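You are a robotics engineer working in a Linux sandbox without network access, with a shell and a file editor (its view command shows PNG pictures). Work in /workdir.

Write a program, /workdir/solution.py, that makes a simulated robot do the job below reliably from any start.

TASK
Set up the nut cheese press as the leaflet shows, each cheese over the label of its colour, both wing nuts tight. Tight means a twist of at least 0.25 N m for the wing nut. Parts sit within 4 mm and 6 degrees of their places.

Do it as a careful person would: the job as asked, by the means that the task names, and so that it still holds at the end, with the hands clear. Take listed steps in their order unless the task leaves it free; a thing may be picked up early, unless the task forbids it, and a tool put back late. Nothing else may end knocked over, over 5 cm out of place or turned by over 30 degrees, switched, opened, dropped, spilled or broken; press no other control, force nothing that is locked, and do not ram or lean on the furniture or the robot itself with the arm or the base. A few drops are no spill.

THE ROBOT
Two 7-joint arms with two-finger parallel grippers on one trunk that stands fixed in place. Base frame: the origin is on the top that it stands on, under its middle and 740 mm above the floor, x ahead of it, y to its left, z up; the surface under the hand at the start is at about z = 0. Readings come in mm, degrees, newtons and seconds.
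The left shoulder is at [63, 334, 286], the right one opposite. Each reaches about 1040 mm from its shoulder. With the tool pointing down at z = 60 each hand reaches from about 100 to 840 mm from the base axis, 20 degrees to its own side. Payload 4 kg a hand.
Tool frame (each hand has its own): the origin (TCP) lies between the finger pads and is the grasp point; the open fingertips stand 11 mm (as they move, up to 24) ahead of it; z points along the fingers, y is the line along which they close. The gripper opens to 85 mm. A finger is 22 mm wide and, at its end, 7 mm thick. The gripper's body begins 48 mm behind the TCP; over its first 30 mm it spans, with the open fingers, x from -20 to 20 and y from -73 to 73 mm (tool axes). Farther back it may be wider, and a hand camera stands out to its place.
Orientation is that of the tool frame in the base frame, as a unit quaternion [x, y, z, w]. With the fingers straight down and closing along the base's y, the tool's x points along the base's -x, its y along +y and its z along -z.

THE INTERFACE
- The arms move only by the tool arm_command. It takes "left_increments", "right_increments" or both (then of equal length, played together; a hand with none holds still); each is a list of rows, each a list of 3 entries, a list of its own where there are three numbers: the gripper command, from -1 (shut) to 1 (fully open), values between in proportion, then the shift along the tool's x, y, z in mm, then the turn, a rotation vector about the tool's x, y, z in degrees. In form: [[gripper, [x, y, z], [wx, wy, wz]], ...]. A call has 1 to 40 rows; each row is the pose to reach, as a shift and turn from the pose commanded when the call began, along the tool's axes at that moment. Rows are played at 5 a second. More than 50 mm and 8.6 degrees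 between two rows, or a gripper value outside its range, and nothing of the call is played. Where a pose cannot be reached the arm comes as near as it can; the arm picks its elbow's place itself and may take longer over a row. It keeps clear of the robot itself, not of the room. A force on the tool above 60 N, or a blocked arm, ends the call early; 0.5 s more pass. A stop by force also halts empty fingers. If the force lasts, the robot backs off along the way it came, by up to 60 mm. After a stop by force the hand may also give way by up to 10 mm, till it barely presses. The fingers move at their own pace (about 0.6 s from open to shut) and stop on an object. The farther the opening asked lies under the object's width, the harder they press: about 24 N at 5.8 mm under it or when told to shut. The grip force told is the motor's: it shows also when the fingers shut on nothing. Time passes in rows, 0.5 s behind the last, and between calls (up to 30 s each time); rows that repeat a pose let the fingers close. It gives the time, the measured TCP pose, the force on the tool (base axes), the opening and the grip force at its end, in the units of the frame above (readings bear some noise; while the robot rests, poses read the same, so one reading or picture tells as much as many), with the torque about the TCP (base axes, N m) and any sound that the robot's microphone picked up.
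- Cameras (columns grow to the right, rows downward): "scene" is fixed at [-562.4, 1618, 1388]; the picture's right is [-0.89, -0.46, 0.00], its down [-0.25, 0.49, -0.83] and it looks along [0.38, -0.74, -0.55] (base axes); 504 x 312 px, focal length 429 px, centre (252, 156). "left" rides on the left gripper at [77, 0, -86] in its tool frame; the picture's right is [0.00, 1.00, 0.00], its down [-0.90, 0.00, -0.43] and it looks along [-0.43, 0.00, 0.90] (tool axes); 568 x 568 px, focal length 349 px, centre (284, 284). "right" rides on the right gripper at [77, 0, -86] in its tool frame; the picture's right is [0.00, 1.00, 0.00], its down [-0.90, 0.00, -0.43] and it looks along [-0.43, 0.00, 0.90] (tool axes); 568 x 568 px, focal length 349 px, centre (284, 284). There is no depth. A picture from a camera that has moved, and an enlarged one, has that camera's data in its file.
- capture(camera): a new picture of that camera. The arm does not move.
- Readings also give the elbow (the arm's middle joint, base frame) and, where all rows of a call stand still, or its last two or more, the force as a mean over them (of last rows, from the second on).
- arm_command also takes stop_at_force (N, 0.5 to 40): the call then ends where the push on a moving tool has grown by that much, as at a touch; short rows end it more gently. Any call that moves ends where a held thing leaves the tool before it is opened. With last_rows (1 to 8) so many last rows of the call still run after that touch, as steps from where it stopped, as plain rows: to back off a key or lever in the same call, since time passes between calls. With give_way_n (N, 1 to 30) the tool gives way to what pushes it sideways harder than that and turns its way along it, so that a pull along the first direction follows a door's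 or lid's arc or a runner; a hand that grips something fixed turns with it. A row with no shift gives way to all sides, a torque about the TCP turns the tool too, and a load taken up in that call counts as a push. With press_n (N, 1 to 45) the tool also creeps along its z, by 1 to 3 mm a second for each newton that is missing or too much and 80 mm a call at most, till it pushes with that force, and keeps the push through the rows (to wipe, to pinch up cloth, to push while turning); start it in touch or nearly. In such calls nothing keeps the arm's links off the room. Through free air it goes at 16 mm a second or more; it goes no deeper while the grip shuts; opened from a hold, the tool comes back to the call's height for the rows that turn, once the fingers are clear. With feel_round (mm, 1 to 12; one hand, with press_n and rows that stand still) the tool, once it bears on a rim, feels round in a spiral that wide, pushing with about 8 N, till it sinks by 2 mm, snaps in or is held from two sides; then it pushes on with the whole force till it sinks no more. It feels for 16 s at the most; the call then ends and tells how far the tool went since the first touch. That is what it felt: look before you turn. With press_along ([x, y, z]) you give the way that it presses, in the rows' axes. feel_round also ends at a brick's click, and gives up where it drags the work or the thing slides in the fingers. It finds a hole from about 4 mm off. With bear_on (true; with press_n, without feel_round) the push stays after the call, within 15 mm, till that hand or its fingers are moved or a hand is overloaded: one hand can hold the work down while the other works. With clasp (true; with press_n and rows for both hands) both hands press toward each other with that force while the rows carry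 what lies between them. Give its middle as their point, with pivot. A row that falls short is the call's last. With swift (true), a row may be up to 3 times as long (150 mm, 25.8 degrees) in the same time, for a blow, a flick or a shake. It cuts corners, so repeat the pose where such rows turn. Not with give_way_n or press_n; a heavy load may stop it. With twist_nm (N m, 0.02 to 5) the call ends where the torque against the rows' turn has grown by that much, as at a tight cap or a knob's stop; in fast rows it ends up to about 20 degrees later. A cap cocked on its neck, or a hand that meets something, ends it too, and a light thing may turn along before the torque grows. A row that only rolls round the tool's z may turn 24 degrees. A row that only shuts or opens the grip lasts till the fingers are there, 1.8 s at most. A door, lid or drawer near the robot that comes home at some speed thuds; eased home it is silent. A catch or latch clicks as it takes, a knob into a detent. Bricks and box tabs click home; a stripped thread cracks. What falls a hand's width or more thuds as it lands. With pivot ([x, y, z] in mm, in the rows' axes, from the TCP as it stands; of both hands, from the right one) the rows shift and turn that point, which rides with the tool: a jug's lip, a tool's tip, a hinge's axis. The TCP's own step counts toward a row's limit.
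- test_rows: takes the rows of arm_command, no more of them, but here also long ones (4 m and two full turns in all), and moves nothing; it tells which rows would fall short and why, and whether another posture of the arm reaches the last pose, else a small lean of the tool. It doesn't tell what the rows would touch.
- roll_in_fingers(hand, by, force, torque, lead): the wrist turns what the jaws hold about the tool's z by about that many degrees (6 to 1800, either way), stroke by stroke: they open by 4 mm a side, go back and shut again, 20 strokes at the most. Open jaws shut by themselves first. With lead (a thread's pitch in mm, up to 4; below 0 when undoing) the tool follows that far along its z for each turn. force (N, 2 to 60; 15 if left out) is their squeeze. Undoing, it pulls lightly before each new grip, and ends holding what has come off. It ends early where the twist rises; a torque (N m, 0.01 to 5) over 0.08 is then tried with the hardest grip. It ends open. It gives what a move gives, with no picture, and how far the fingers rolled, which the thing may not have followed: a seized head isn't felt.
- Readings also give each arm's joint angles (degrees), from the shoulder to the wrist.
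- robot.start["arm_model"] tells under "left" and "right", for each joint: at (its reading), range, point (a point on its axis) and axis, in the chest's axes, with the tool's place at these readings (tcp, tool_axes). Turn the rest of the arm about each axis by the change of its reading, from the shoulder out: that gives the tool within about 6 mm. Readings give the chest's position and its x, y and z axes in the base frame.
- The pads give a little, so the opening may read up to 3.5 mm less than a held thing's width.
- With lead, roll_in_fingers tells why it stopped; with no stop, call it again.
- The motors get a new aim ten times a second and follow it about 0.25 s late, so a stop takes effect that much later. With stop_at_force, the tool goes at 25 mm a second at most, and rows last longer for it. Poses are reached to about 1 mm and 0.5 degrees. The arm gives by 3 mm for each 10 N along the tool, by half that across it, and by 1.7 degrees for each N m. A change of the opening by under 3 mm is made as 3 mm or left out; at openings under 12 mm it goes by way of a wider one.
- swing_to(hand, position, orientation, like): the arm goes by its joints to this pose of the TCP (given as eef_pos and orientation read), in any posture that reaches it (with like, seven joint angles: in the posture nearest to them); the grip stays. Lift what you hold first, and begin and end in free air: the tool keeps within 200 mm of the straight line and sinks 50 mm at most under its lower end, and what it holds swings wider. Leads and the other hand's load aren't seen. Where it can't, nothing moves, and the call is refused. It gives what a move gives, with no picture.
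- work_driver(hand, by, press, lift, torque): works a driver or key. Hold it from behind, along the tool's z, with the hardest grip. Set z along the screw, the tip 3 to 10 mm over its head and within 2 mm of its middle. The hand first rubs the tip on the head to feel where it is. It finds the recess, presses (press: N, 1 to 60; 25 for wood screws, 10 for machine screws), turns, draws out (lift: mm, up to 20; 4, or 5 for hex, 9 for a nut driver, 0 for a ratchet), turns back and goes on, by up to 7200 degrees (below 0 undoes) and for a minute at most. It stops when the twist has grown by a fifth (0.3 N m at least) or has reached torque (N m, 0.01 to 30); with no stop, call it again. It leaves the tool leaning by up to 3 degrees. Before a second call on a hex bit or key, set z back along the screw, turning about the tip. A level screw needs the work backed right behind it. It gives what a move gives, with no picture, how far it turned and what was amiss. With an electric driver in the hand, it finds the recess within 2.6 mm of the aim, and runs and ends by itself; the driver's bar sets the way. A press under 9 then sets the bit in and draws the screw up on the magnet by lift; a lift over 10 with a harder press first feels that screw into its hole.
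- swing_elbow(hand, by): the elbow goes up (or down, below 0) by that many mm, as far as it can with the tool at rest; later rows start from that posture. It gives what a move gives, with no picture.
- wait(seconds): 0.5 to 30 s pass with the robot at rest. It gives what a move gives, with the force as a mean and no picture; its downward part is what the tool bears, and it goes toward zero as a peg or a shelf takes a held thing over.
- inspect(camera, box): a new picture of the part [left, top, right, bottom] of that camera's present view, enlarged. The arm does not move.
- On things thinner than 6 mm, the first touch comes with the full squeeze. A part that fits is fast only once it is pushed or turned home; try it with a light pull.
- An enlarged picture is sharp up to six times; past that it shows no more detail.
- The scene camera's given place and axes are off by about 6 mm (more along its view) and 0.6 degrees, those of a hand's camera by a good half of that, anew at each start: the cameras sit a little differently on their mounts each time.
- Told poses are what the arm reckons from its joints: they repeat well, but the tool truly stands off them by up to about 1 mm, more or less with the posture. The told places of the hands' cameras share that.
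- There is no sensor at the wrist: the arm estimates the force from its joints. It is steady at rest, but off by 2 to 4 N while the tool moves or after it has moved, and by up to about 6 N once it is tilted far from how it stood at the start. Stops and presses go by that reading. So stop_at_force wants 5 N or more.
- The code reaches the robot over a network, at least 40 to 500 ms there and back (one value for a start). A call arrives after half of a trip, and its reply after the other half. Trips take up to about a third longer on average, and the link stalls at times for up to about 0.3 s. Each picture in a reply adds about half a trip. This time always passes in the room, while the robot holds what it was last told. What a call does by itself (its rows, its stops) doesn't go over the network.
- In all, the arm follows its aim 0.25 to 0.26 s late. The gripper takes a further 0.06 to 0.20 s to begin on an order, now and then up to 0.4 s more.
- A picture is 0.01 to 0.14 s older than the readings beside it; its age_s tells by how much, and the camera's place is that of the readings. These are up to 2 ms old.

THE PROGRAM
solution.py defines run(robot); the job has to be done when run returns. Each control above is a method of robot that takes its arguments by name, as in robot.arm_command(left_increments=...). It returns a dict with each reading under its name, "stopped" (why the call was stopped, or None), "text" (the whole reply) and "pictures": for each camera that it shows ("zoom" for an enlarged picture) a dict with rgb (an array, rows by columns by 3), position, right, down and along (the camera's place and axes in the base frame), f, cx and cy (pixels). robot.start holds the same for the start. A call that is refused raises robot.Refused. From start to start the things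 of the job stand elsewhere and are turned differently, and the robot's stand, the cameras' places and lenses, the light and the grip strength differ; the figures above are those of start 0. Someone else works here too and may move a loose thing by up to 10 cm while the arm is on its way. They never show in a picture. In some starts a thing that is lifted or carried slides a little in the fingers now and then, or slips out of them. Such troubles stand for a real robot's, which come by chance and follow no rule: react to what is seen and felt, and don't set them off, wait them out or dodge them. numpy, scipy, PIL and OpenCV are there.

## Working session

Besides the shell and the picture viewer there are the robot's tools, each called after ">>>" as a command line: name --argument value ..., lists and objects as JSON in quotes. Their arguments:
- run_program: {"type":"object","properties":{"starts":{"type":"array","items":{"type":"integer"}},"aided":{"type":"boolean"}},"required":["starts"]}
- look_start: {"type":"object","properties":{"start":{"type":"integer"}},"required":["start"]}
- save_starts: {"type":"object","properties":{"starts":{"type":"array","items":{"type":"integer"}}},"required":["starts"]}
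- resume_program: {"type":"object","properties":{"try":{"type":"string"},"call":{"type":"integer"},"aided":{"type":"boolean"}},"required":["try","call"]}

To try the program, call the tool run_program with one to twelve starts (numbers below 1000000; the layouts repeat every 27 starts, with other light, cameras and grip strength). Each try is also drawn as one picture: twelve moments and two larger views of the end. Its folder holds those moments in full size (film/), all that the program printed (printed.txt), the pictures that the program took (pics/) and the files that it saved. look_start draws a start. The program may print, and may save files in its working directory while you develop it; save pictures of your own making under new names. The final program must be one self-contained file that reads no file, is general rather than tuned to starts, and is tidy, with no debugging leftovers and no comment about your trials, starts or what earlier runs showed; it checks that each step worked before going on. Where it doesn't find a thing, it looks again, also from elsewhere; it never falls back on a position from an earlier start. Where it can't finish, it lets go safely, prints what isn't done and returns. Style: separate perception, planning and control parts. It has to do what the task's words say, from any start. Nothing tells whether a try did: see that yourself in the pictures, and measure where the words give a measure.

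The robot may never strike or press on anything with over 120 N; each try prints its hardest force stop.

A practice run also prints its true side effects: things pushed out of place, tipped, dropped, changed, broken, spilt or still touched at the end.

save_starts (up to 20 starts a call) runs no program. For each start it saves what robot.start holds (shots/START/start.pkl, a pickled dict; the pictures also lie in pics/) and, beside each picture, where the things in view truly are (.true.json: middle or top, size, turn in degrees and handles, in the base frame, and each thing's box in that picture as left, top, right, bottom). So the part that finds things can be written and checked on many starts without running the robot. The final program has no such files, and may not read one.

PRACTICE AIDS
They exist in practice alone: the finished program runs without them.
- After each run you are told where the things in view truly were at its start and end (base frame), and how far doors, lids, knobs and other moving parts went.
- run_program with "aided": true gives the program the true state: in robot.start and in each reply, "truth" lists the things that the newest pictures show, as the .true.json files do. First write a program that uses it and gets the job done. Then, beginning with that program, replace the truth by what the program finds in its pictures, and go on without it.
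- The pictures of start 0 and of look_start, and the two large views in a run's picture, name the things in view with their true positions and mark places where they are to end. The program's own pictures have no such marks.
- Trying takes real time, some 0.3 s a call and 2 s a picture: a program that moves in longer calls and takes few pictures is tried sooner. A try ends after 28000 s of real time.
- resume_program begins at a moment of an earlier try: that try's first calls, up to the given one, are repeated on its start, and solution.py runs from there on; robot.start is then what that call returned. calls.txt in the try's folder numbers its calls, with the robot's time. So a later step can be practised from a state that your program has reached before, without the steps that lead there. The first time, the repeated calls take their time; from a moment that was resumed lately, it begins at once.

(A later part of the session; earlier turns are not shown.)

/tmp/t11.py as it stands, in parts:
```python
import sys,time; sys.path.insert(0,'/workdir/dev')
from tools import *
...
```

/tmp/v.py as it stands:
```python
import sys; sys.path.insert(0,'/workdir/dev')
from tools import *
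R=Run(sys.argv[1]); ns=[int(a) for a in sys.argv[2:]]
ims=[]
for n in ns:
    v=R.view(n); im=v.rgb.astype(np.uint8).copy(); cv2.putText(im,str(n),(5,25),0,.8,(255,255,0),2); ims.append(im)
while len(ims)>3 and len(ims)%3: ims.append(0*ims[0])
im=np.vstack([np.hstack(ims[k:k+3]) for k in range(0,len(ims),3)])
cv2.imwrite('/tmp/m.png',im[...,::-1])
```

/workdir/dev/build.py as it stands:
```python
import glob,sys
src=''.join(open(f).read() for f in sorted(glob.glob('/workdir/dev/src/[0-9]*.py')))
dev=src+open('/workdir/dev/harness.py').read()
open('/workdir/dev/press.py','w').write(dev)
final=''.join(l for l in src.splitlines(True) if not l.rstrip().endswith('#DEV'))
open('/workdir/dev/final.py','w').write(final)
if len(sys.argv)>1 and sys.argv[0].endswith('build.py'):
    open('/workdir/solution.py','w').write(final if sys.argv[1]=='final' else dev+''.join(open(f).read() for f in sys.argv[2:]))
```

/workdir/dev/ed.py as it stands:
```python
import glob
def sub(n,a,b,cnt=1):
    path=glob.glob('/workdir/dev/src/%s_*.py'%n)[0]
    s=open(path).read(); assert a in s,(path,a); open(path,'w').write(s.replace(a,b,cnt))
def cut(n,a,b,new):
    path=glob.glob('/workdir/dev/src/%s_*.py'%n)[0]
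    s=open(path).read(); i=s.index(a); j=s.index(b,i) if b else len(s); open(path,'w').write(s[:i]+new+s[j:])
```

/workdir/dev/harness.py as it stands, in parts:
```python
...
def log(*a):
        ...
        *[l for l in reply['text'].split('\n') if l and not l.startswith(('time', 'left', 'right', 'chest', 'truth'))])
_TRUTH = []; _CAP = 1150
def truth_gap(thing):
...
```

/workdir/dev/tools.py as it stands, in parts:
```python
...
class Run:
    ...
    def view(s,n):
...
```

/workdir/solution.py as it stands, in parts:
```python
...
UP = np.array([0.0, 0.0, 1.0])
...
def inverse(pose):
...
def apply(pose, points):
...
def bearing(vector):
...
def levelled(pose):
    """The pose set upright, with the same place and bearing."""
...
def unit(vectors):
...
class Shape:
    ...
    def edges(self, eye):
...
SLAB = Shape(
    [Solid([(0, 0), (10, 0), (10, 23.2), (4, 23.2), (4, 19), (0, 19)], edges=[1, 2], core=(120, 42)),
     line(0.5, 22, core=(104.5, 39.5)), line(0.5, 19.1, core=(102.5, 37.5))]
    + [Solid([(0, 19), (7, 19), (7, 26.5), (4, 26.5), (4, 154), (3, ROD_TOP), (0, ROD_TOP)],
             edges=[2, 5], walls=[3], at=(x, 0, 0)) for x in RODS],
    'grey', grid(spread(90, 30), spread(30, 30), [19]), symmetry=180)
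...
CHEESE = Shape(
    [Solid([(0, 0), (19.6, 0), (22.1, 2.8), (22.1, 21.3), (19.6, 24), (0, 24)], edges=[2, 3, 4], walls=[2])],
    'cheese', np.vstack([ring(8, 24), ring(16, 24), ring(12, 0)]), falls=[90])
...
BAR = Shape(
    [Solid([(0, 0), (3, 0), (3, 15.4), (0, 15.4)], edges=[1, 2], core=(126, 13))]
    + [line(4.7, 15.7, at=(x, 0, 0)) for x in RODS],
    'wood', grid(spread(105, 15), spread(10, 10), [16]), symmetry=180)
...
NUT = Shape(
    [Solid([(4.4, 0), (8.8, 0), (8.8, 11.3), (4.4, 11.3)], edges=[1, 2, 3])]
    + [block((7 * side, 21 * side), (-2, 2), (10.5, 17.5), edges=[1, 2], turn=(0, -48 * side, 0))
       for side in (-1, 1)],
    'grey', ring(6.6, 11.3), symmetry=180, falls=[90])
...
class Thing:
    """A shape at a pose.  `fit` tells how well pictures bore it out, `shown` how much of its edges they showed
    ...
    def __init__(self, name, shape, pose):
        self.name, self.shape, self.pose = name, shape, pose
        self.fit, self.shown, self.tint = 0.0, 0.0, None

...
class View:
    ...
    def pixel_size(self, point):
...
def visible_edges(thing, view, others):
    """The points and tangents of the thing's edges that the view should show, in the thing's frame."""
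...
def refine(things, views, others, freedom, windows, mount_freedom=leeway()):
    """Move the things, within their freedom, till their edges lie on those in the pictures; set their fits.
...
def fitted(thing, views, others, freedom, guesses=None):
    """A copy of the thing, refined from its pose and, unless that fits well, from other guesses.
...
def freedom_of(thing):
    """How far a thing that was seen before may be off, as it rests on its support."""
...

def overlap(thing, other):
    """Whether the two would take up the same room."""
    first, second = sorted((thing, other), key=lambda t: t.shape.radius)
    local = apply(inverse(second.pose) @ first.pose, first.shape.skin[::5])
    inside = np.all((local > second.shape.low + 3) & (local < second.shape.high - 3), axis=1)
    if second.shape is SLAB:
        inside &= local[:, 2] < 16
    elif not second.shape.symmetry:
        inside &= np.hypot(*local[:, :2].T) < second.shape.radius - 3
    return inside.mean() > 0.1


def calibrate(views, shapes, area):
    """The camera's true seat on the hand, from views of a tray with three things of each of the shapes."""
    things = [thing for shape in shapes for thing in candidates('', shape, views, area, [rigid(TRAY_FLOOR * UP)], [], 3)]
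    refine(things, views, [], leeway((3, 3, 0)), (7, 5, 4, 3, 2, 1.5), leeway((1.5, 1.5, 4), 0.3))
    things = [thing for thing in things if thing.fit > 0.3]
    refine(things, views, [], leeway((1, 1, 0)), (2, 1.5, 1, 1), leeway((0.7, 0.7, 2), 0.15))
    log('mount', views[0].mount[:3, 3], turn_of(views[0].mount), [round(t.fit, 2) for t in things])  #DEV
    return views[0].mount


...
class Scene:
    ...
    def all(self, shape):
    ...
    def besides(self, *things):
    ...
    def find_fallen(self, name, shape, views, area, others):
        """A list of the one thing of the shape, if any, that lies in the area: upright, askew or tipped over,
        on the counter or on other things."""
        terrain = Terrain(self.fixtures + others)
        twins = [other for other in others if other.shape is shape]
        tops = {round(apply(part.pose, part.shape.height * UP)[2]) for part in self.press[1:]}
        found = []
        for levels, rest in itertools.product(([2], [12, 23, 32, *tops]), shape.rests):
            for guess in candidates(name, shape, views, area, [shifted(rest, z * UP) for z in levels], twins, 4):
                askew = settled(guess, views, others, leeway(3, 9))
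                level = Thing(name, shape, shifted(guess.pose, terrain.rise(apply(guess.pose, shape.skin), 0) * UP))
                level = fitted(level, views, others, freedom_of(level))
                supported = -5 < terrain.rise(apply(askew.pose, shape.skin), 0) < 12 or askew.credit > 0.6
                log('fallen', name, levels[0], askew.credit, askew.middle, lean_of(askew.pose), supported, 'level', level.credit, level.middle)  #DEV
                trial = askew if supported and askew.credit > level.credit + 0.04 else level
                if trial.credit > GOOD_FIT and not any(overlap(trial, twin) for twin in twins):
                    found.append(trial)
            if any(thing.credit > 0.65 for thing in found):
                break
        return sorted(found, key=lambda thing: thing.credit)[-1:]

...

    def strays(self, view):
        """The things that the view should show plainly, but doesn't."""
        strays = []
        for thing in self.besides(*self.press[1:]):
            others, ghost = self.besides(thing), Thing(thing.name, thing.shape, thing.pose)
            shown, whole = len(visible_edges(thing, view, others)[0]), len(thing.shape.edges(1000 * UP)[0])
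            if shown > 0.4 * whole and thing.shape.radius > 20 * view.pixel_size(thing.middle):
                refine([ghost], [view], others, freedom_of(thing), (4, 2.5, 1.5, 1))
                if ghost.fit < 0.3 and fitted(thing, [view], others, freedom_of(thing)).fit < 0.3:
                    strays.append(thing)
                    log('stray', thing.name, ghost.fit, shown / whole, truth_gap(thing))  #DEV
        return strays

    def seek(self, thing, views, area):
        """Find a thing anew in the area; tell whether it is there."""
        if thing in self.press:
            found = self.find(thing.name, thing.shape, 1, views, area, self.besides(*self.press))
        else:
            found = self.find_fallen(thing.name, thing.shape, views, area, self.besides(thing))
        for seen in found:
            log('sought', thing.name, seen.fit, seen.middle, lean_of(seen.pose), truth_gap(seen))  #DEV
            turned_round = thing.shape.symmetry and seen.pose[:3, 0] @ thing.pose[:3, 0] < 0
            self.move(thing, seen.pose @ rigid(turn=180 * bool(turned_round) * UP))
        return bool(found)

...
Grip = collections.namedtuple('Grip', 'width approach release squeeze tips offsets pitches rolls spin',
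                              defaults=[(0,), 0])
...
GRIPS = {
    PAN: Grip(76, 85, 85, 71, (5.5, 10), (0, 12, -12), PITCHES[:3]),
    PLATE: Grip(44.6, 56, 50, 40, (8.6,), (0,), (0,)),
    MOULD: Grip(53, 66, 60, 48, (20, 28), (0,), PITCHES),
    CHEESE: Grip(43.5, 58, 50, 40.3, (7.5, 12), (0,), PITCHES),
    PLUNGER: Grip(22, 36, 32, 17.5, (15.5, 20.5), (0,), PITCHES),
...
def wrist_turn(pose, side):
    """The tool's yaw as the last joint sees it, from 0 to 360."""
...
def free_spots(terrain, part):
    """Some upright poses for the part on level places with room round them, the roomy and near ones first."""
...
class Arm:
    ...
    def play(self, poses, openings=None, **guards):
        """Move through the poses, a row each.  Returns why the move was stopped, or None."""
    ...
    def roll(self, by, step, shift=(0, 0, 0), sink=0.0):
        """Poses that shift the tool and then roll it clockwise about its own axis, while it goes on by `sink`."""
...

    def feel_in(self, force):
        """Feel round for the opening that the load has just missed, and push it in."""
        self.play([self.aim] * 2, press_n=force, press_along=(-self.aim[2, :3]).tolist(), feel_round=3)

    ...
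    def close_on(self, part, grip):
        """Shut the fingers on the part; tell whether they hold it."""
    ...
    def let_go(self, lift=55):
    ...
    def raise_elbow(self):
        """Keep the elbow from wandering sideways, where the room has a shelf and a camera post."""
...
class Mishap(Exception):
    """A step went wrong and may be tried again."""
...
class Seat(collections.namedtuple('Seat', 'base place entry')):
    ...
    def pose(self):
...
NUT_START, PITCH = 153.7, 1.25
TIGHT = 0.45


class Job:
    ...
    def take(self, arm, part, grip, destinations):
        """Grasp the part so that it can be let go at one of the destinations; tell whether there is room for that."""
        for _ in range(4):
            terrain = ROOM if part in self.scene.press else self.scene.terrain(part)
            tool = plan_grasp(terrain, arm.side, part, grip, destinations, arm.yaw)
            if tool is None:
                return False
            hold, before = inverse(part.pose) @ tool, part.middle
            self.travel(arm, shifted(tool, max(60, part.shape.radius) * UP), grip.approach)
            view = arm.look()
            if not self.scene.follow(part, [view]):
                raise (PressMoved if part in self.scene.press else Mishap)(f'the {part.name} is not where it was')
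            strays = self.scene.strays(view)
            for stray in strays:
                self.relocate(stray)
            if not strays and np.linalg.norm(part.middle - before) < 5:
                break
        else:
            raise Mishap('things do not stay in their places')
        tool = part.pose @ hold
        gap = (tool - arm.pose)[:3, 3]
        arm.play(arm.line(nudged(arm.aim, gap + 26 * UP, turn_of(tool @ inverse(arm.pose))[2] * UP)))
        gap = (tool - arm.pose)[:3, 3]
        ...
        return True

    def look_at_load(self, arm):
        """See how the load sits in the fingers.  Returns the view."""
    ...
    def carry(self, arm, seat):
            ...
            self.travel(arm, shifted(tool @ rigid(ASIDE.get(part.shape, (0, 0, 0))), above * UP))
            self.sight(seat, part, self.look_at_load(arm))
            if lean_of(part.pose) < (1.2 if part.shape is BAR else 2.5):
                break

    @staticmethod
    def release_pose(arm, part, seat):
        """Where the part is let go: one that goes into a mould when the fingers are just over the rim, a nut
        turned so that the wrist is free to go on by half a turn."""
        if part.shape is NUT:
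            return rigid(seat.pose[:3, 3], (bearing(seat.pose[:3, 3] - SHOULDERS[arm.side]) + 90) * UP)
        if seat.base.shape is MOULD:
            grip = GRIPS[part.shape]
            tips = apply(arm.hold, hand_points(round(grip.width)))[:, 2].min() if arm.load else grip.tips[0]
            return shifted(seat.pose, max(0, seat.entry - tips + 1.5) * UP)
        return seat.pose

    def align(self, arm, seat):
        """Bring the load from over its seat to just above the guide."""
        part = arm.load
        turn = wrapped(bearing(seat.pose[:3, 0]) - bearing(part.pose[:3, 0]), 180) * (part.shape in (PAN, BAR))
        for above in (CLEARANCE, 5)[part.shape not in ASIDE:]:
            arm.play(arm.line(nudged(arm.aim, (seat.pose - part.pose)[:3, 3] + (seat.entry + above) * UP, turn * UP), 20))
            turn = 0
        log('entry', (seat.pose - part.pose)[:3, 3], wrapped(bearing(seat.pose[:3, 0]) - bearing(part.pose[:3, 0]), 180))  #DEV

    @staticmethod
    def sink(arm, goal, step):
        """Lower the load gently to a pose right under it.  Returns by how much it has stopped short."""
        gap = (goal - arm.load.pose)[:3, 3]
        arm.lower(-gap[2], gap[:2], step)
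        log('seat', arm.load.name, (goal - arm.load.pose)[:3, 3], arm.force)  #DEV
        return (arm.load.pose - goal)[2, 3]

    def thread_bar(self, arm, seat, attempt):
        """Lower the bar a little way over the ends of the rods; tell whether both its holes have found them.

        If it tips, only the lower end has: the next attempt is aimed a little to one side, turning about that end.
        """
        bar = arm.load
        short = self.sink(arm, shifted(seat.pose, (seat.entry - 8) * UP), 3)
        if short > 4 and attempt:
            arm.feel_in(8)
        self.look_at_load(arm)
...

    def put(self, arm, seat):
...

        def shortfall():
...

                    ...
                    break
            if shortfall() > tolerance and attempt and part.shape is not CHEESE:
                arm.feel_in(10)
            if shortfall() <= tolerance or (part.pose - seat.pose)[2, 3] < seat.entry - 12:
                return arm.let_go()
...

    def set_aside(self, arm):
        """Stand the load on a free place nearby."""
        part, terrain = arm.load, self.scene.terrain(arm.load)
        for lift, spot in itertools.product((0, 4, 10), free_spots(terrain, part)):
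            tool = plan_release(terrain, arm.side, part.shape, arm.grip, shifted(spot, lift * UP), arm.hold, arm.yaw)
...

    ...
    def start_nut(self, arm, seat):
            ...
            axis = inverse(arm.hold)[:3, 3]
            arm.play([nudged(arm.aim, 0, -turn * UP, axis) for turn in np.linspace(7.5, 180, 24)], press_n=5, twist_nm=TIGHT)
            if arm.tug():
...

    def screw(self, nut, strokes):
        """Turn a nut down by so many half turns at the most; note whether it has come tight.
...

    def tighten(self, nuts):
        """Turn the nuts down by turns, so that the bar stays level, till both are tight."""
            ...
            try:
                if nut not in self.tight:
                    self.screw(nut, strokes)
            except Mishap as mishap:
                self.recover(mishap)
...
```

```bash
cd /workdir; sed -n 255,330p runs/012_start26/log.txt | grep -v peak | sed -e 's/e \[.*\] w/w/' | cut -c1-200; sed -n 360,424p runs/012_start26/log.txt | grep -v peak | sed -e 's/e \[.*\] w/w/' | cut -c1-200
```

```text
#138 held plunger 0.52 [-0.69 -0.57  0.79] [-0.3 -0.3 -0. ] | err [ 0.1  0.1 -0.5] tilt 0
#138 follow mould 0.72 [380.14 -77.56  31.3 ] [0.37 0.38 0.  ] | err [ 0.1 -0.6  0. ] tilt 0 95.53
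#139    r t=282.6 n=1 [379.9 -78.8 125.1 125.6   0.5  -0.3] w 22.00 9.30 F [ 0.3 -1.   1.3] Tz -0.12 sw 11 q7 -76 
#139 entry [ -0.02   0.19 -22.53] -74.98
#140    r t=284.7 n=7 [380.3 -78.4 106.3 125.5   0.5  -0.3] w 22.00 10.00 F [0.7 0.  0.8] Tz 0.05 sw 11 q7 -74 stop_at_force
#140 seat plunger [-0.42 -0.21 -0.56] [0.7 0.  0.8]
#141    r t=286.6 n=4 [380.3 -78.3 161.5 125.5   0.5  -0.3] w 32.00 0.10 F [0.2 1.  0.2] Tz -0.20 sw 11 q7 -78 
#142 check plunger 0.70 [ 0.96  0.37 -0.2 ] 0.61 | err [ 0.9  0.8 -0.1] tilt 0
#142 ===== plunger
#142 grasp plunger 0.22 [ 342.49 -322.95   44.23  120.      0.      0.  ]
#143    r t=290.8 n=10 [ 341.8 -323.5  103.4  120.    -0.1   -0.1] w 36.00 0.10 F [ 0.9 -0.3 -0.6] Tz -0.05 sw 11 q7 -38 
#144 follow plunger 0.02 [ 342.78 -323.12    4.  ] [ 0.29 -0.17  0.  ] | err [72.8 25.9 -0.2] tilt 0 0.00
#144 MISHAP the plunger is not where it was
#145    r t=292.6 n=2 [ 341.6 -323.3  134.4  120.    -0.    -0.3] w 36.00 0.00 F [ 0.5 -0.4 -1.2] Tz -0.27 sw 9 q7 -44 
#146    r t=294.5 n=3 [ 354.3 -344.4  157.3  120.     0.3   -0.2] w 85.20 0.10 F [-0.4  0.2  0.8] Tz -0.09 sw 9 q7 -42 
#148    r t=298.9 n=16 [ 354.3 -301.2  157.6  240.1   -0.1   -0.1] w 85.20 0.00 F [ 1.1 -0.7  1. ] Tz -0.08 sw 2 q7 59 
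#149 check plunger 0.00 [0. 0. 0.] 0.00 | err [-6.2 65.6  0.1] tilt 0
#149 fallen plunger 2 0.78 [ 257.44 -353.74   24.54] 0.90 True level 0.77 [ 257.1  -353.72   23.8 ]
#149 fallen plunger 2 0.40 [ 261.96 -355.55   21.91] 23.54 True level 0.21 [ 268.66 -358.01   23.8 ]
#149 sought plunger 0.77 [ 257.1  -353.72   23.8 ] 0.00 | err [ 0.1  0.3 -0.2] tilt 0
#149 grasp plunger 5.21 [ 262.07 -352.39   45.98  195.     -3.11   11.59]
#150    r t=304.8 n=10 [ 261.3 -352.   105.1  195.    -3.2   11.7] w 36.40 0.00 F [ 2.  -1.8 -1.3] Tz -0.07 sw 7 q7 24 
#151 follow plunger 0.77 [ 257.09 -353.7     4.  ] [-0.01  0.02  0.  ] | err [ 0.1  0.3 -0.2] tilt 0 0.00
#152    r t=306.4 n=1 [ 262.7 -352.6   72.2  195.    -3.2   11.7] w 36.40 0.00 F [ 1.4 -1.   0.2] Tz -0.11 sw 8 q7 28 
#153    r t=308.4 n=6 [ 261.7 -352.6   45.8  195.    -3.1   11.8] w 36.40 0.00 F [ 1.5 -1.4  1.1] Tz -0.07 sw 8 q7 31 stop_at_force
#154    r t=309.8 n=1 [ 261.8 -352.6   46.   195.    -3.    11.6] w 22.00 8.90 F [ 1.7 -1.3  1.2] Tz -0.07 sw 8 q7 31 
#155    r t=312.8 n=16 [ 239.4 -243.    71.5  197.1   -3.8   11.5] w 17.60 0.10 F [ 1.4 -2.  -1. ] Tz -0.21 sw 6 q7 10  stopped in row 5 (right hand): the held thing left the tool; the commanded pose 
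#155 MISHAP stopped in row 5 (right hand): the held thing left the tool; the commanded pose is now the measured one
#156    r t=314.4 n=3 [ 239.3 -243.2  101.6  197.2   -3.8   11.4] w 32.50 0.10 F [ 1.1 -0.3 -1.1] Tz -0.27 sw 6 q7 6 
#157    r t=316.2 n=5 [ 256.5 -231.6  165.9  210.2    0.    11.8] w 84.80 0.00 F [-0.5 -1.9 -0.7] Tz -0.01 sw 3 q7 18 
#159    r t=321.0 n=17 [ 234.5 -269.3  166.6   89.7    0.    11.9] w 84.80 0.10 F [ 0.5 -1.  -1.1] Tz -0.13 sw 3 q7 -97 
#160 check plunger 0.00 [0. 0. 0.] 0.00 | err [-6.2 65.6  0.1] tilt 0
#160 fallen plunger 2 0.74 [ 245.28 -308.92   24.67] 0.20 True level 0.38 [ 245.31 -309.26   32.8 ]
#160 fallen plunger 2 0.36 [ 237.57 -317.      6.29] 2.04 False level 0.19 [ 238.96 -318.65   32.8 ]
#160 sought plunger 0.74 [ 245.28 -308.92   24.67] 0.20 | err [0.3 0.1 0.7] tilt 0
#160 grasp plunger inf False
#160 grasp plunger inf False
#160 grasp plunger inf False
#160 grasp plunger 9.29 [ 251.62 -316.69   47.45  129.66   18.53   15.12]
#161    r t=327.6 n=9 [ 250.8 -316.6  107.8  129.4   18.4   15.4] w 31.20 0.20 F [-0.4 -0.5  1.4] Tz -0.02 sw 7 q7 -8 
#162 follow plunger 0.77 [ 246.06 -309.44    4.87] [ 0.72 -0.54  0.  ] | err [ 1.  -0.5  0.7] tilt 0 9.62
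#163    r t=329.3 n=1 [ 252.3 -317.3   72.9  129.8   18.5   15. ] w 31.20 0.00 F [ 0.  -0.7  0.3] Tz -0.01 sw 7 q7 -2 
#164    r t=331.3 n=6 [ 252.7 -317.3   48.   129.8   18.5   15. ] w 31.20 0.00 F [-0.4  0.  -0.4] Tz 0.10 sw 7 q7 3 stop_at_force
#165    r t=332.6 n=1 [ 252.7 -317.3   47.9  129.8   18.5   15. ] w 21.60 9.40 F [-0.4  0.2 -0.3] Tz 0.09 sw 7 q7 3 
#166 held plunger 0.61 [-0.29 -0.54  1.44] [-0.46 -0.26 -0.  ] | err [-0.1 -0.5 -0.5] tilt 0
#167    r t=336.1 n=5 [ 289.9 -315.8   65.5  135.2   17.2   17.1] w 21.60 9.30 F [-1.3 -0.9 -1.4] Tz -0.17 sw 8 q7 -3 
#168    r t=338.2 n=5 [ 290.1 -316.2   47.7  135.    17.2   17.1] w 21.60 9.20 F [-0.3 -0.7  1. ] Tz -0.02 sw 8 q7 -1 stop_at_force stopped in row 5 (right hand): the force on the tool changed by as m
#169    r t=340.1 n=4 [ 289.3 -316.4  102.4  135.    17.1   16.9] w 30.80 0.10 F [-0.2  0.4 -0.4] Tz -0.16 sw 7 q7 -8 
#170    r t=342.5 n=7 [ 304.  -319.3  157.9  150.    -0.1   -0.2] w 85.20 0.00 F [ 0.2 -0.3  0.6] Tz -0.06 sw 1 q7 -30 
#172    r t=346.9 n=16 [ 282.  -282.5  157.6  270.1   -0.1    0.2] w 85.20 0.00 F [ 1.  -2.1 -0.5] Tz 0.01 sw -1 q7 78 
#173 check plunger 0.00 [0. 0. 0.] 0.00 | err [-6.2 65.6  0.1] tilt 0
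#173 fallen plunger 2 0.74 [ 282.43 -308.14   24.22] 0.36 True level 0.73 [ 282.38 -308.22   23.8 ]
#173 fallen plunger 2 0.23 [ 292.45 -316.14   25.2 ] 3.53 True level 0.23 [ 292.   -315.92   23.8 ]
#173 sought plunger 0.73 [ 282.38 -308.22   23.8 ] 0.00 | err [ 0.4 -0.2 -0.2] tilt 0
#173 grasp plunger 3.71 [ 284.88 -307.56   45.25  195.     -1.55    5.8 ]
#174    r t=352.3 n=13 [ 284.6 -307.2  104.9  194.8   -1.6    5.9] w 35.60 0.00 F [ 1.1 -1.2  0.5] Tz -0.16 sw 2 q7 13 
#175 follow plunger 0.76 [ 282.15 -307.98    4.  ] [-0.23  0.24  0.  ] | err [ 0.1  0.  -0.2] tilt 0 0.00
#176    r t=354.1 n=1 [ 284.5 -307.6   71.6  195.    -1.7    5.8] w 35.60 0.00 F [ 1.3 -1.9  0.3] Tz -0.08 sw 3 q7 15 
#177    r t=356.0 n=6 [ 284.8 -307.2   45.4  195.    -1.7    5.8] w 35.60 0.10 F [ 1.  -1.3  0.7] Tz -0.09 sw 2 q7 17 stop_at_force
#178    r t=357.6 n=1 [ 285.2 -307.4   45.3  195.2   -1.7    5.8] w 22.00 8.70 F [ 0.6 -0.7  0.9] Tz -0.11 sw 2 q7 17 
#179    r t=362.8 n=15 [376.6 -11.3 137.4 200.7  -2.4   5.7] w 22.00 9.70 F [-0.8 -1.8 -1.2] Tz -0.08 sw 4 q7 -16 
#180 held plunger 0.70 [-0.16 -0.31  1.17] [ 0.27 -0.98  0.  ] | err [-0.7 -0.3 -1.2] tilt 0
#180 follow mould 0.73 [373.24 -11.06  31.3 ] [-0.59  1.3   0.  ] | err [1.2 0.9 0. ] tilt 0 95.53
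#181    r t=365.4 n=1 [376.6  -9.4 126.2 200.7  -2.3   5.6] w 22.00 9.50 F [ 0.1 -1.3 -0.2] Tz -0.17 sw 4 q7 -16 
#181 entry [ -0.4   -0.78 -22.46] -89.94
#182    r t=367.6 n=7 [375.7 -10.5 106.7 200.7  -2.3   5.6] w 22.00 9.80 F [ 0.7 -0.9  0.8] Tz -0.11 sw 4 q7 -16 stop_at_force
#182 seat plunger [0.5  0.32 0.09] [ 0.7 -0.9  0.8]
#204    r t=407.2 n=1 [ 474.  -323.    43.   270.     0.1   -0.4] w 32.00 24.90 F [-0.5 -0.2  1.6] Tz 0.00 sw 8 q7 107 
#205    r t=412.9 n=16 [405.3  -7.4 199.1 275.9   0.1  -0.2] w 32.00 25.20 F [ 0.3 -0.7 -0.8] Tz -0.13 sw 10 q7 63 
#206 held bar 0.68 [-0.84 -0.43  0.48] [-0.01  1.36 -0.  ] | err [ 0.1 -0.9 -0.9] tilt 0
#206 follow slab 0.81 [370.81 -11.71   0.  ] [-0.25 -0.02  0.  ] | err [-0.2  0.3 -0.3] tilt 0 95.65
#207    r t=415.3 n=1 [405.4  -6.6 199.8 275.8   1.1   0.2] w 32.00 24.70 F [-0.2 -0.3 -0.9] Tz -0.03 sw 10 q7 64 
#208 held bar 0.73 [-0.07  0.57 -0.38] [ 0.   -1.19  0.  ] | err [ 0.6 -0.8 -0.8] tilt 1
#208 follow slab 0.78 [371.03 -11.98   0.  ] [-0.03 -0.3   0.  ] | err [ 0.   0.  -0.3] tilt 0 95.71
#209    r t=417.9 n=2 [371.1 -10.9 200.3 275.9   1.2   0.1] w 32.00 24.70 F [ 0.9  1.  -0.9] Tz -0.15 sw 9 q7 62 
#210    r t=418.9 n=1 [370.4 -10.7 187.1 275.8   1.1   0.2] w 32.00 25.00 F [ 1.1  1.  -0.3] Tz 0.14 sw 9 q7 62 
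#210 entry [  0.48   0.05 -58.31] -0.10
#211    r t=420.6 n=5 [371.  -11.1 175.3 275.8   1.1   0.2] w 32.00 24.70 F [ 1.4 -1.5 -0.4] Tz -0.04 sw 9 q7 62 stop_at_force
#211 seat bar [-0.12  0.45 -0.31] [ 1.4 -1.5 -0.4]
#212 held bar 0.76 [-0.53 -0.11  0.57] [-0.   0.8 -0. ] | err [ 0.2 -1.8 -0.9] tilt 1
#213    r t=424.5 n=10 [370.3 -10.9 144.5 275.8   0.9   0.1] w 32.00 24.80 F [ 1.4 -1.7  1.2] Tz -0.13 sw 9 q7 63 stop_at_force stopped in row 9 (right hand): the force on the tool changed by as much 
#213 seat bar [  0.58   1.   -17.14] [ 1.4 -1.7  1.2]
#214 held bar 0.75 [-0.15  0.22 -0.5 ] [-0.    0.52 -0.  ] | err [-0.3 -1.8 -1.2] tilt 0
#215    r t=427.2 n=4 [370.4 -10.9 144.5 275.8   0.8   0. ] w 32.00 25.40 F [-0.2 -2.7  1.8] Tz -0.05 sw 9 q7 63 stop_at_force stopped in row 2 (right hand): the force on the tool changed by as much a
#215 seat bar [  0.2    1.25 -17.64] [-0.2 -2.7  1.8]
#216    r t=429.1 n=4 [371.   -8.2 199.8 275.8   1.6  -0.1] w 44.40 0.00 F [ 0.2 -1.2  0.5] Tz -0.19 sw 8 q7 61 
#217 check bar 0.55 [0.12 1.45 9.28] 2.32 | err [ 0.2  0.5 -7.6] tilt 0
#218    r t=431.9 n=3 [371.2  12.9 191.8 269.8  -0.2   0. ] w 85.20 0.00 F [-0.2 -0.9  0.4] Tz -0.06 sw 10 q7 52 
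#220    r t=436.3 n=16 [392.8 -24.6 191.8 149.7   0.1   0.1] w 85.20 0.00 F [-0.2 -0.4  0.1] Tz -0.09 sw 28 q7 -46 
#221 elbow 9.61
#222 check bar 0.40 [ 0.66  0.22 -0.47] 1.86 | err [  0.5  -0.4 -17.3] tilt 0
#222 fallen bar 2 0.13 [340.4   75.85   5.78] 9.14 False level 0.09 [345.01  74.94 161.85]
#222 fallen bar 2 0.24 [344.46  17.95  12.37] 4.17 False level 0.10 [346.43  14.25 108.75]
#222 fallen bar 2 0.14 [336.64  99.67   7.25] 5.16 False level 0.16 [345.01 101.1  108.75]
#222 fallen bar 2 0.38 [323.6   71.44   9.97] 17.15 False level 0.05 [322.75  70.59 108.75]
#222 fallen bar 12 0.82 [370.93 -10.84 124.52] 1.09 True level 0.15 [373.3  -16.16 163.35]
#222 fallen bar 12 0.65 [373.42 -36.15 124.56] 1.15 True level 0.12 [372.32 -37.28 163.35]
#222 fallen bar 12 0.68 [369.14   7.7  124.56] 1.20 True level 0.13 [367.87   8.57 163.35]
#222 fallen bar 12 0.37 [363.19  -6.25  98.97] 15.64 False level 0.08 [362.13  -2.32 163.35]
#222 sought bar 0.82 [370.93 -10.84 124.52] 1.09 | err [-0.1  0.2 -1.5] tilt 0
#222 grasp bar 1.20 [370.58 -10.86 143.15  95.59   0.04  -1.09]
#223    r t=460.5 n=11 [371.  -10.  272.8  95.7  -0.2  -0.9] w 50.40 0.00 F [ 1.2 -0.7  0.8] Tz -0.18 sw 13 q7 -119 
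#224 follow bar 0.87 [371.75 -10.56 116.67] [0.67 0.28 0.  ] | err [ 0.6  0.4 -1.5] tilt 0 95.59
#225    r t=462.7 n=3 [371.1 -10.9 168.9  95.3  -0.1  -1. ] w 50.40 0.10 F [ 1.3 -1.1  0.7] Tz -0.03 sw 14 q7 -115 
#226    r t=464.7 n=6 [371.  -10.6 143.3  95.3  -0.1  -1. ] w 50.40 0.10 F [ 0.6 -1.2  1.9] Tz -0.02 sw 14 q7 -114 stop_at_force
#227    r t=466.5 n=1 [370.8 -10.8 143.2  95.3  -0.1  -1. ] w 32.00 24.10 F [ 0.5 -1.3  1.7] Tz -0.04 sw 14 q7 -114 
#228    r t=468.2 n=4 [337.1 -14.9 199.5  95.4  -0.3  -0. ] w 32.00 24.50 F [ 0.1 -0.9 -1.3] Tz -0.03 sw 12 q7 -120 
#229 held bar 0.61 [-0.09 -0.83  0.05] [-0.   -0.23 -0.  ] | err [ 0.9  0.4 -1.2] tilt 1
#229 follow slab 0.74 [371.01 -12.05   0.  ] [-0.05 -0.36  0.  ] | err [ 0.  -0.  -0.3] tilt 0 95.55
#230    r t=470.8 n=2 [370.9 -12.  198.5  94.9  -0.4   0.2] w 32.00 24.50 F [-1.8 -0.5 -0.4] Tz -0.19 sw 15 q7 -116 
#231    r t=471.7 n=1 [370.8 -11.6 187.4  94.9  -0.4   0.1] w 32.00 24.80 F [ 0.5 -0.7  0.1] Tz 0.12 sw 14 q7 -115 
#231 entry [ -0.52  -0.33 -59.5 ] 0.26
#232    r t=473.5 n=5 [370.  -12.1 174.6  94.9  -0.8  -0. ] w 32.00 24.20 F [0.8 0.4 1.9] Tz 0.17 sw 15 q7 -115 stop_at_force
#232 seat bar [ 0.23  0.35 -0.5 ] [0.8 0.4 1.9]
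#233 held bar 0.60 [0.04 0.05 0.27] [0.   0.56 0.  ] | err [ 0.8 -0.  -1.4] tilt 3
#234    r t=477.2 n=10 [370.4 -11.9 142.4  94.9  -0.2   0.1] w 32.00 24.60 F [ 1.9 -0.7  1.1] Tz 0.18 sw 15 q7 -113 stop_at_force stopped in row 8 (right hand): the force on the tool changed by as muc
#234 seat bar [ -0.08   0.02 -16.23] [ 1.9 -0.7  1.1]
#235 held bar 0.68 [-0.1  -0.06 -1.08] [-0.   -0.39 -0.  ] | err [ 0.2  0.5 -0.5] tilt 0
#236    r t=480.2 n=4 [370.2 -11.7 134.6  95.2  -0.2   0.1] w 32.00 24.50 F [ 0.5 -1.  -2.2] Tz -0.01 sw 15 q7 -112 stop_at_force stopped in row 4 (right hand): the force on the tool changed by as muc
#236 seat bar [ 0.08 -0.35 -9.51] [ 0.5 -1.  -2.2]
#237    r t=481.9 n=4 [369.9 -12.1 190.9  95.2  -0.2   0.1] w 44.40 0.10 F [ 0.2  0.  -1.1] Tz -0.27 sw 14 q7 -116 
#238 check bar 0.89 [-0.08 -1.22 -1.52] 0.21 | err [ 1.   0.1 -1.4] tilt 0
#238 ===== spring
#238 grasp spring 59.01 [ 433.76 -234.07   34.96  105.      0.      0.  ]
```

```bash
cd /workdir; for d in runs/01[012]_*; do echo -n "$d: "; grep 'seat bar' $d/log.txt | sed -e 's/.*seat bar //' -e 's/\] \[.*/]/' | tr '\n' ' '; echo; done; python /tmp/v.py 012_start26 214 217 222
```

```text
runs/010_start0: 
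runs/010_start10: [ 0.09 -0.55 -0.66] 
runs/010_start15: 
runs/010_start16: [-0.31 -0.29  0.99] 
runs/010_start17: [-0.65 -0.31  0.69] 
runs/010_start3: [  0.02  -0.28 -14.95] 
runs/010_start5: [-0.46  0.09  1.12] 
runs/010_start9: [  0.44  -1.04 -36.56] 
runs/011_start0: [ 0.14 -0.4  -0.93] [-0.31  0.4  -8.43] [-0.16  0.4  -1.24] 
runs/011_start15: [-0.17 -0.56 -0.09] [-0.15  0.16 -0.97] 
runs/011_start18: [-0.19 -0.24  0.04] [ 0.1   0.11 -1.1 ] 
runs/011_start19: [-0.48 -0.27  0.16] [ -0.34   0.25 -13.44] [-0.06 -0.26 -2.85] 
runs/011_start20: [0.39 0.05 0.31] [ -0.2   -0.36 -17.3 ] [ 0.27  0.85 -1.26] 
runs/011_start24: [-0.31 -0.25  0.42] [ -0.22   0.72 -12.43] [ -0.13  -0.05 -11.98] 
runs/011_start25: 
runs/011_start9: [ 0.36 -0.03  0.5 ] [ -0.16   0.17 -16.94] [  0.07   2.53 -15.56] 
runs/012_start13: [0.63 0.32 0.15] [ -0.55  -0.43 -18.8 ] [  0.04  -0.16 -18.59] 
runs/012_start19: [-0.33 -0.14 -0.01] [ 0.34  0.15 -1.22] 
runs/012_start20: 
runs/012_start21: [ 0.24 -0.19  0.21] [ -0.45   0.01 -17.93] [ -0.03  -0.12 -18.8 ] [-0.06 -0.33  0.15] [-0.22 -0.66 -2.12] 
runs/012_start22: [-0.05 -0.12  0.28] [ -0.18  -0.05 -18.46] [  0.05  -0.34 -18.08] 
runs/012_start23: [ 0.48 -0.24 -0.17] [ -0.7   -0.46 -18.76] [ 0.01  0.24 -1.34] 
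runs/012_start25: [-0.28 -0.07  0.33] [  0.41  -0.04 -18.34] [  0.39   0.03 -17.76] 
runs/012_start26: [-0.12  0.45 -0.31] [  0.58   1.   -17.14] [  0.2    1.25 -17.64] [ 0.23  0.35 -0.5 ] [ -0.08   0.02 -16.23] [ 0.08 -0.35 -9.51] 
```

View /tmp/m.png

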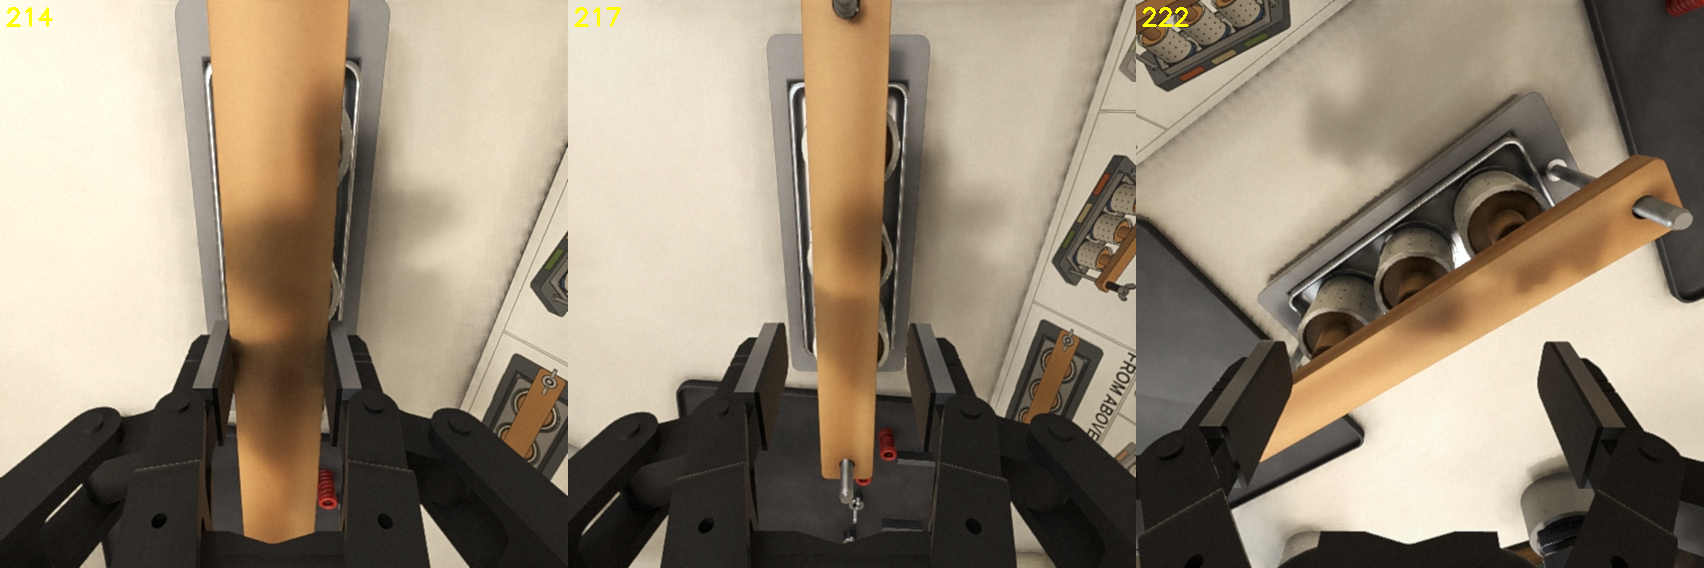

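```bash
cd /workdir; cat > /tmp/e1.py <<'EOF'
import sys; sys.path.insert(0,'/workdir/dev')
from ed import *
sub(3,"self.fit, self.shown, self.tint = 0.0, 0.0, None","self.fit, self.shown, self.tint = 0.0, 0.0, np.zeros(2)")
cut(4,"def overlap(","def calibrate(",'''def overlap(thing, other):
    """Whether the two would take up the same room."""
    first, second = sorted((thing, other), key=lambda t: t.shape.radius)
    skin = first.shape.skin[::5]
    local = apply(inverse(second.pose) @ first.pose, np.vstack([skin, (skin + first.shape.middle) / 2]))
    inside = np.all((local > second.shape.low + 3) & (local < second.shape.high - 3), axis=1)
    if second.shape is SLAB:
        inside &= local[:, 2] < 16
    elif not second.shape.symmetry:
        inside &= np.hypot(*local[:, :2].T) < second.shape.radius - 3
    return inside.mean() > 0.1


def same(thing, twin):
    """Whether the thing is only its twin seen again: in the same place, or a cheese of the same colour."""
    return overlap(thing, twin) or (thing.shape is CHEESE and np.linalg.norm(thing.tint - twin.tint) < 0.18)


''')
sub(4,"not any(overlap(trial, twin) for twin in twins)","not any(same(trial, twin) for twin in twins)")
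cut(4,"    def strays(","    def seek(",'''    def strays(self, view):
        """The loose things that the view should show plainly from above, but doesn't."""
        strays = []
        for thing in self.besides(*self.press):
            others, ghost = self.besides(thing), Thing(thing.name, thing.shape, thing.pose)
            shown, whole = len(visible_edges(thing, view, others)[0]), len(thing.shape.edges(1000 * UP)[0])
            large = thing.shape.radius > 20 * view.pixel_size(thing.middle)
            if shown > 0.4 * whole and large and unit(view.eye - thing.middle)[2] > 0.5:
                refine([ghost], [view], others, freedom_of(thing), (4, 2.5, 1.5, 1))
                if ghost.fit < 0.3 and fitted(thing, [view], others, freedom_of(thing)).fit < 0.3:
                    strays.append(thing)
                    log('stray', thing.name, ghost.fit, shown / whole, truth_gap(thing))  #DEV
        return strays

''')
sub(5,"PAN: Grip(76, 85, 85, 71,","PAN: Grip(76, 85, 85, 69,")
sub(6,'''    def feel_in(self, force):
        """Feel round for the opening that the load has just missed, and push it in."""
        self.play([self.aim] * 2, press_n=force, press_along=(-self.aim[2, :3]).tolist(), feel_round=3)''',
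'''    def feel_in(self, force, reach=3):
        """Feel round for the opening that the load has just missed, and push it in."""
        self.play([self.aim] * 2, press_n=force, press_along=(-self.aim[2, :3]).tolist(), feel_round=reach)''')
sub(7,"np.linalg.norm(part.middle - before) < 5","np.linalg.norm(part.middle - before) < 3")
sub(7,'''            if shortfall() > tolerance and attempt and part.shape is not CHEESE:
                arm.feel_in(10)
''','''            if shortfall() > tolerance and part.shape is BAR:
                arm.feel_in(10, reach=1.5)
                log('felt bar', shortfall())  #DEV
            elif shortfall() > tolerance and attempt and part.shape is not CHEESE:
                arm.feel_in(10)
''')
sub(7,'''    def set_aside(self, arm):
        """Stand the load on a free place nearby."""
        part, terrain = arm.load, self.scene.terrain(arm.load)
        for lift, spot in itertools.product((0, 4, 10), free_spots(terrain, part)):''',
'''    def set_aside(self, arm, spots=None):
        """Stand the load on one of the spots, or on a free place nearby."""
        part, terrain = arm.load, self.scene.terrain(arm.load)
        for lift, spot in itertools.product((0, 4, 10), spots or free_spots(terrain, part)):''')
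sub(7,'''            self.look_at_load(arm)
            self.set_aside(arm)''','''            self.look_at_load(arm)
            self.set_aside(arm, spots)''')
cut(7,"    def screw(","    def tighten(",'''    @staticmethod
    def regrip(arm, nut, turn_back=0, shift=(0, 0, 0)):
        """Open the fingers wider than the wings, turn back, and take hold of the nut again."""
        arm.load = None
        arm.play([arm.aim] + arm.roll(-turn_back, 15, shift), GRIPS[NUT].release)
        arm.raise_elbow()
        if not arm.close_on(nut, GRIPS[NUT]):
            raise Mishap('the fingers missed the wing nut')

    def screw(self, nut, strokes):
        """Turn a nut down by so many half turns at the most; tell whether it has come tight.

        A hand that is off the rod's axis is dragged across by twice that much in a half turn, which shows
        how to centre it for the next.  A rise of the twist counts only if a slow turn in a fresh grip meets it too.
        """
        arm, drag, tight = self.right, np.zeros(3), False
        nut.pose = levelled(nut.pose)
        if not self.take(arm, nut, GRIPS[NUT], [nut.pose]):
            raise Mishap('the wing nut is out of reach')
        for _ in range(strokes):
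            if wrist_turn(arm.aim, arm.side) < 150:
                self.regrip(arm, nut, 180, drag * (0.4, 0.4, 0))
            start, near_seat = arm.pose, nut.pose[2, 3] < NUT_START - 5
            by = min(180, wrist_turn(arm.aim, arm.side) - 90)
            log('nut', nut.pose[:3, 3], bearing(nut.pose[:3, 0]), drag)  #DEV
            resisted = arm.play(arm.roll(by, 7.5 if near_seat else 15, sink=PITCH * by / 360), twist_nm=TWIST)
            drag = (arm.pose - start)[:3, 3] * (by > 150 and not resisted)
            if resisted:
                self.regrip(arm, nut)
                tight = 'torque' in (arm.play(arm.roll(15, 1.5), twist_nm=PROOF_TWIST) or '')
                if tight:
                    break
        arm.let_go()
        if tight and nut.pose[2, 3] > NUT_START - 3:
            raise Mishap('the wing nut sticks before it is down')
        return tight

''')
sub(7,'''                if nut not in self.tight:
                    self.screw(nut, strokes)
''','''                if nut not in self.tight and self.screw(nut, strokes):
                    self.tight.append(nut)
''')
sub(7,"TIGHT = 0.45\n","TWIST, PROOF_TWIST = 0.45, 0.35     # N m: to tighten a nut with, and to try it with afterwards\n")
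sub(7,"press_n=5, twist_nm=TIGHT","press_n=5, twist_nm=TWIST")
EOF
python /tmp/e1.py; sed -i 's/_CAP = 1150/_CAP = 1800/' dev/harness.py; python dev/build.py dev; grep -n TIGHT solution.py; cat /tmp/t11.py | head -60; cat /tmp/b5.py | head -40
```

```text
import sys,time; sys.path.insert(0,'/workdir/dev')
from tools import *
press.ECHO=True
s=int(sys.argv[1])
V=load(f'runs/008_start{s}/log.pkl')
st=pickle.load(open(f'shots/{s}/start.pkl','rb'))
ROUTES=[]
class Fake:
    Refused=Exception
    def __init__(s): s.start=st; s.P={k:toolpose(st,k) for k in ('left','right')}; s.w={'left':85,'right':85}; s.t=0
    def arm_command(s,**kw):
        side='left' if 'left_increments' in kw else 'right'; rows=kw[side+'_increments']; base=s.P[side]; prev=base; pts=[base[:3,3]]
        for g,p,r in rows:
            P=base@rigid(p,r); d=inverse(prev)@P; assert np.linalg.norm(d[:3,3])<=50 and (np.linalg.norm(turn_of(d))<=8.6 or np.linalg.norm(turn_of(d)[:2])<1e-4),(d,); prev=P; pts.append(P[:3,3])
        if getattr(J,side).load and len(rows)>8 and len(kw)==1: ROUTES.append((getattr(J,side).load.name,np.array(pts)))
        s.P[side]=P; s.t+=.5+.2*len(rows); s.w[side]=max((g+1)*42.5,s.held)
        r={'time_s':round(s.t,1),'stopped':'tug' if kw.get('stop_at_force')==8 else ('twist' if kw.get('twist_nm') and not kw.get('press_n') and J.right.load.pose[2,3]<140 else None),'text':''}
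        for k,P in s.P.items():
            w=P[:3,3]-309.5*P[:3,2]
            r.update({k+'_eef_pos':P[:3,3],k+'_orientation':Rot.from_matrix(P[:3,:3]).as_quat(),k+'_grip_width':s.w[k],k+'_gripper_force':10,k+'_force':[0,0,0],k+'_ft_torque':[0,0,0],k+'_elbow':(w+SHOULDERS[k])/2+[0,0,300],k+'_joint angles':[0]*7})
        return r
    held=0
    def swing_elbow(s,**kw): return s.arm_command(**{kw['hand']+'_increments':[[1,[0,0,0],[0,0,0]]]})
R=Fake(); J=Job(R)
q={'left':iter('mid label l0 l1 l2'.split()),'right':iter('r0 r1 r2 r3'.split())}
Arm.look=lambda a: V.get(next(q[a.side],None))
t0=time.time(); J.survey(); print('survey',time.time()-t0)
J.survey=lambda:None
Scene.follow=Scene.sits=lambda *a,**k:True
Scene.rod_offset=lambda *a:np.zeros(3)
Scene.strays=lambda *a:[]
def ff(t,*a): t.fit=1; return t
press.fitted=press.as_held=ff
oi=Job.install
def inst(self,part,seat):
    R.held=GRIPS[part.shape].width; t=time.time(); r=oi(self,part,seat); print('cpu %.1f'%(time.time()-t)); return r
Job.install=inst
T0=J.scene.terrain()
try: J.assemble()
finally:
    im=cv2.cvtColor(np.clip(T0.heights*3+20,0,255).astype(np.uint8),cv2.COLOR_GRAY2RGB)[80:420,130:850]; im=cv2.resize(im,None,fx=2,fy=2); side=np.zeros((330,im.shape[1],3),np.uint8)
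    for k,(n,p) in enumerate(ROUTES):
        c=tuple(int(x) for x in np.random.RandomState(k).randint(60,255,3)); u=(((p[:,1]+780)/1.5-130)*2).astype(int); v=((p[:,0]/1.5-80)*2).astype(int); w=(329-p[:,2]*1.33).astype(int)
        for img,y in ((im,v),(side,w)):
            cv2.polylines(img,[np.column_stack([u,y]).astype(np.int32)],False,c,1)
            for a,b in zip(u,y): cv2.circle(img,(int(a),int(b)),2,c,-1)
    cv2.imwrite('/tmp/m.png',np.vstack([im,side]))
import sys,time; sys.path.insert(0,'/workdir/dev')
from tools import *
for name,n,kind in [('010_start15',29,PAN),('010_start0',180,BAR),('010_start10',177,BAR),('010_start10',200,SPRING),('010_start16',42,PLATE),('010_start3',60,PLATE),('010_start5',111,CHEESE),('010_start9',203,BAR),('010_start9',207,BAR),('010_start9',48,MOULD),('010_start3',280,NUT)]:
    r=Run(name); L=r.looks(); k=L.index(n); views=[r.view(L[k-1]),r.view(n)]
    sc=r.scene(n); c=views[0].hand.pose[:3,3]
    t=min([t for t in sc.all(kind) if t not in sc.press],key=lambda t:np.linalg.norm((t.middle-c)[:2]))
    press._LOG.clear(); press._TRUTH[:]=views[0].truth+views[1].truth; t0=time.time()
    ok=sc.seek(t,views,t.middle[:2]+np.array([[-120],[120]]))
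    cr=sorted([max(float(re.search(r' \d+ (\d\.\d\d) ',l).group(1)),float(re.search(r'level (\d\.\d\d)',l).group(1))) for l in press._LOG if 'fallen' in l])[::-1]
    print(name,n,ok,press._LOG[-1][3:130] if ok else '', cr[:6],'%.0fs'%(time.time()-t0))
```

```bash
cd /workdir; rm -rf dev/src_013; cp -r dev/src dev/src_013; sed -i "s/'twist' if kw.get('twist_nm')/'torque' if kw.get('twist_nm')/" /tmp/t11.py; timeout 550 python /tmp/t11.py 3 | tail -8 | cut -c1-200
```

```text
#0    r t=689.9 n=14 [ 344.8 -137.1  166.9  304.1    0.    -0. ] e [ 0. -0. -0.] [ 0. -0. -0.] w 52.00 10 F [0 0 0] Tz 0 sw -0 q7 0 
#0    r t=690.6 n=1 [ 344.8 -137.1  166.9  304.1    0.    -0. ] e [ 0. -0. -0.] [ 0. -0. -0.] w 17.60 10 F [0 0 0] Tz 0 sw -0 q7 0 
#0 nut [ 344.76 -137.11  139.82] 124.11 [ 0.   -0.   -0.62]
#0    r t=696.1 n=25 [ 344.8 -137.1  166.3  124.1    0.    -0. ] e [ 0. -0. -0.] [-0. -0. -0.] w 17.60 10 F [0 0 0] Tz 0 sw -0 q7 0 twist_nm
#0    r t=697.0 n=2 [ 344.8 -137.1  166.3  124.1    0.    -0. ] e [ 0. -0.  0.] [-0. -0. -0.] w 52.00 10 F [0 0 0] Tz 0 sw -0 q7 0 
#0    r t=697.7 n=1 [ 344.8 -137.1  166.3  124.1    0.    -0. ] e [ 0. -0.  0.] [-0. -0. -0.] w 17.60 10 F [0 0 0] Tz 0 sw -0 q7 0 
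#0    r t=700.4 n=11 [ 344.8 -137.1  166.3  109.1   -0.     0. ] e [ 0. -0.  0.] [-0.  0. -0.] w 17.60 10 F [0 0 0] Tz 0 sw -0 q7 0 twist_nm
#0    r t=701.7 n=4 [ 344.8 -137.1  221.3  109.1   -0.     0. ] e [ 0. -0.  0.] [-0.  0. -0.] w 52.00 10 F [0 0 0] Tz 0 sw -0 q7 0 
```

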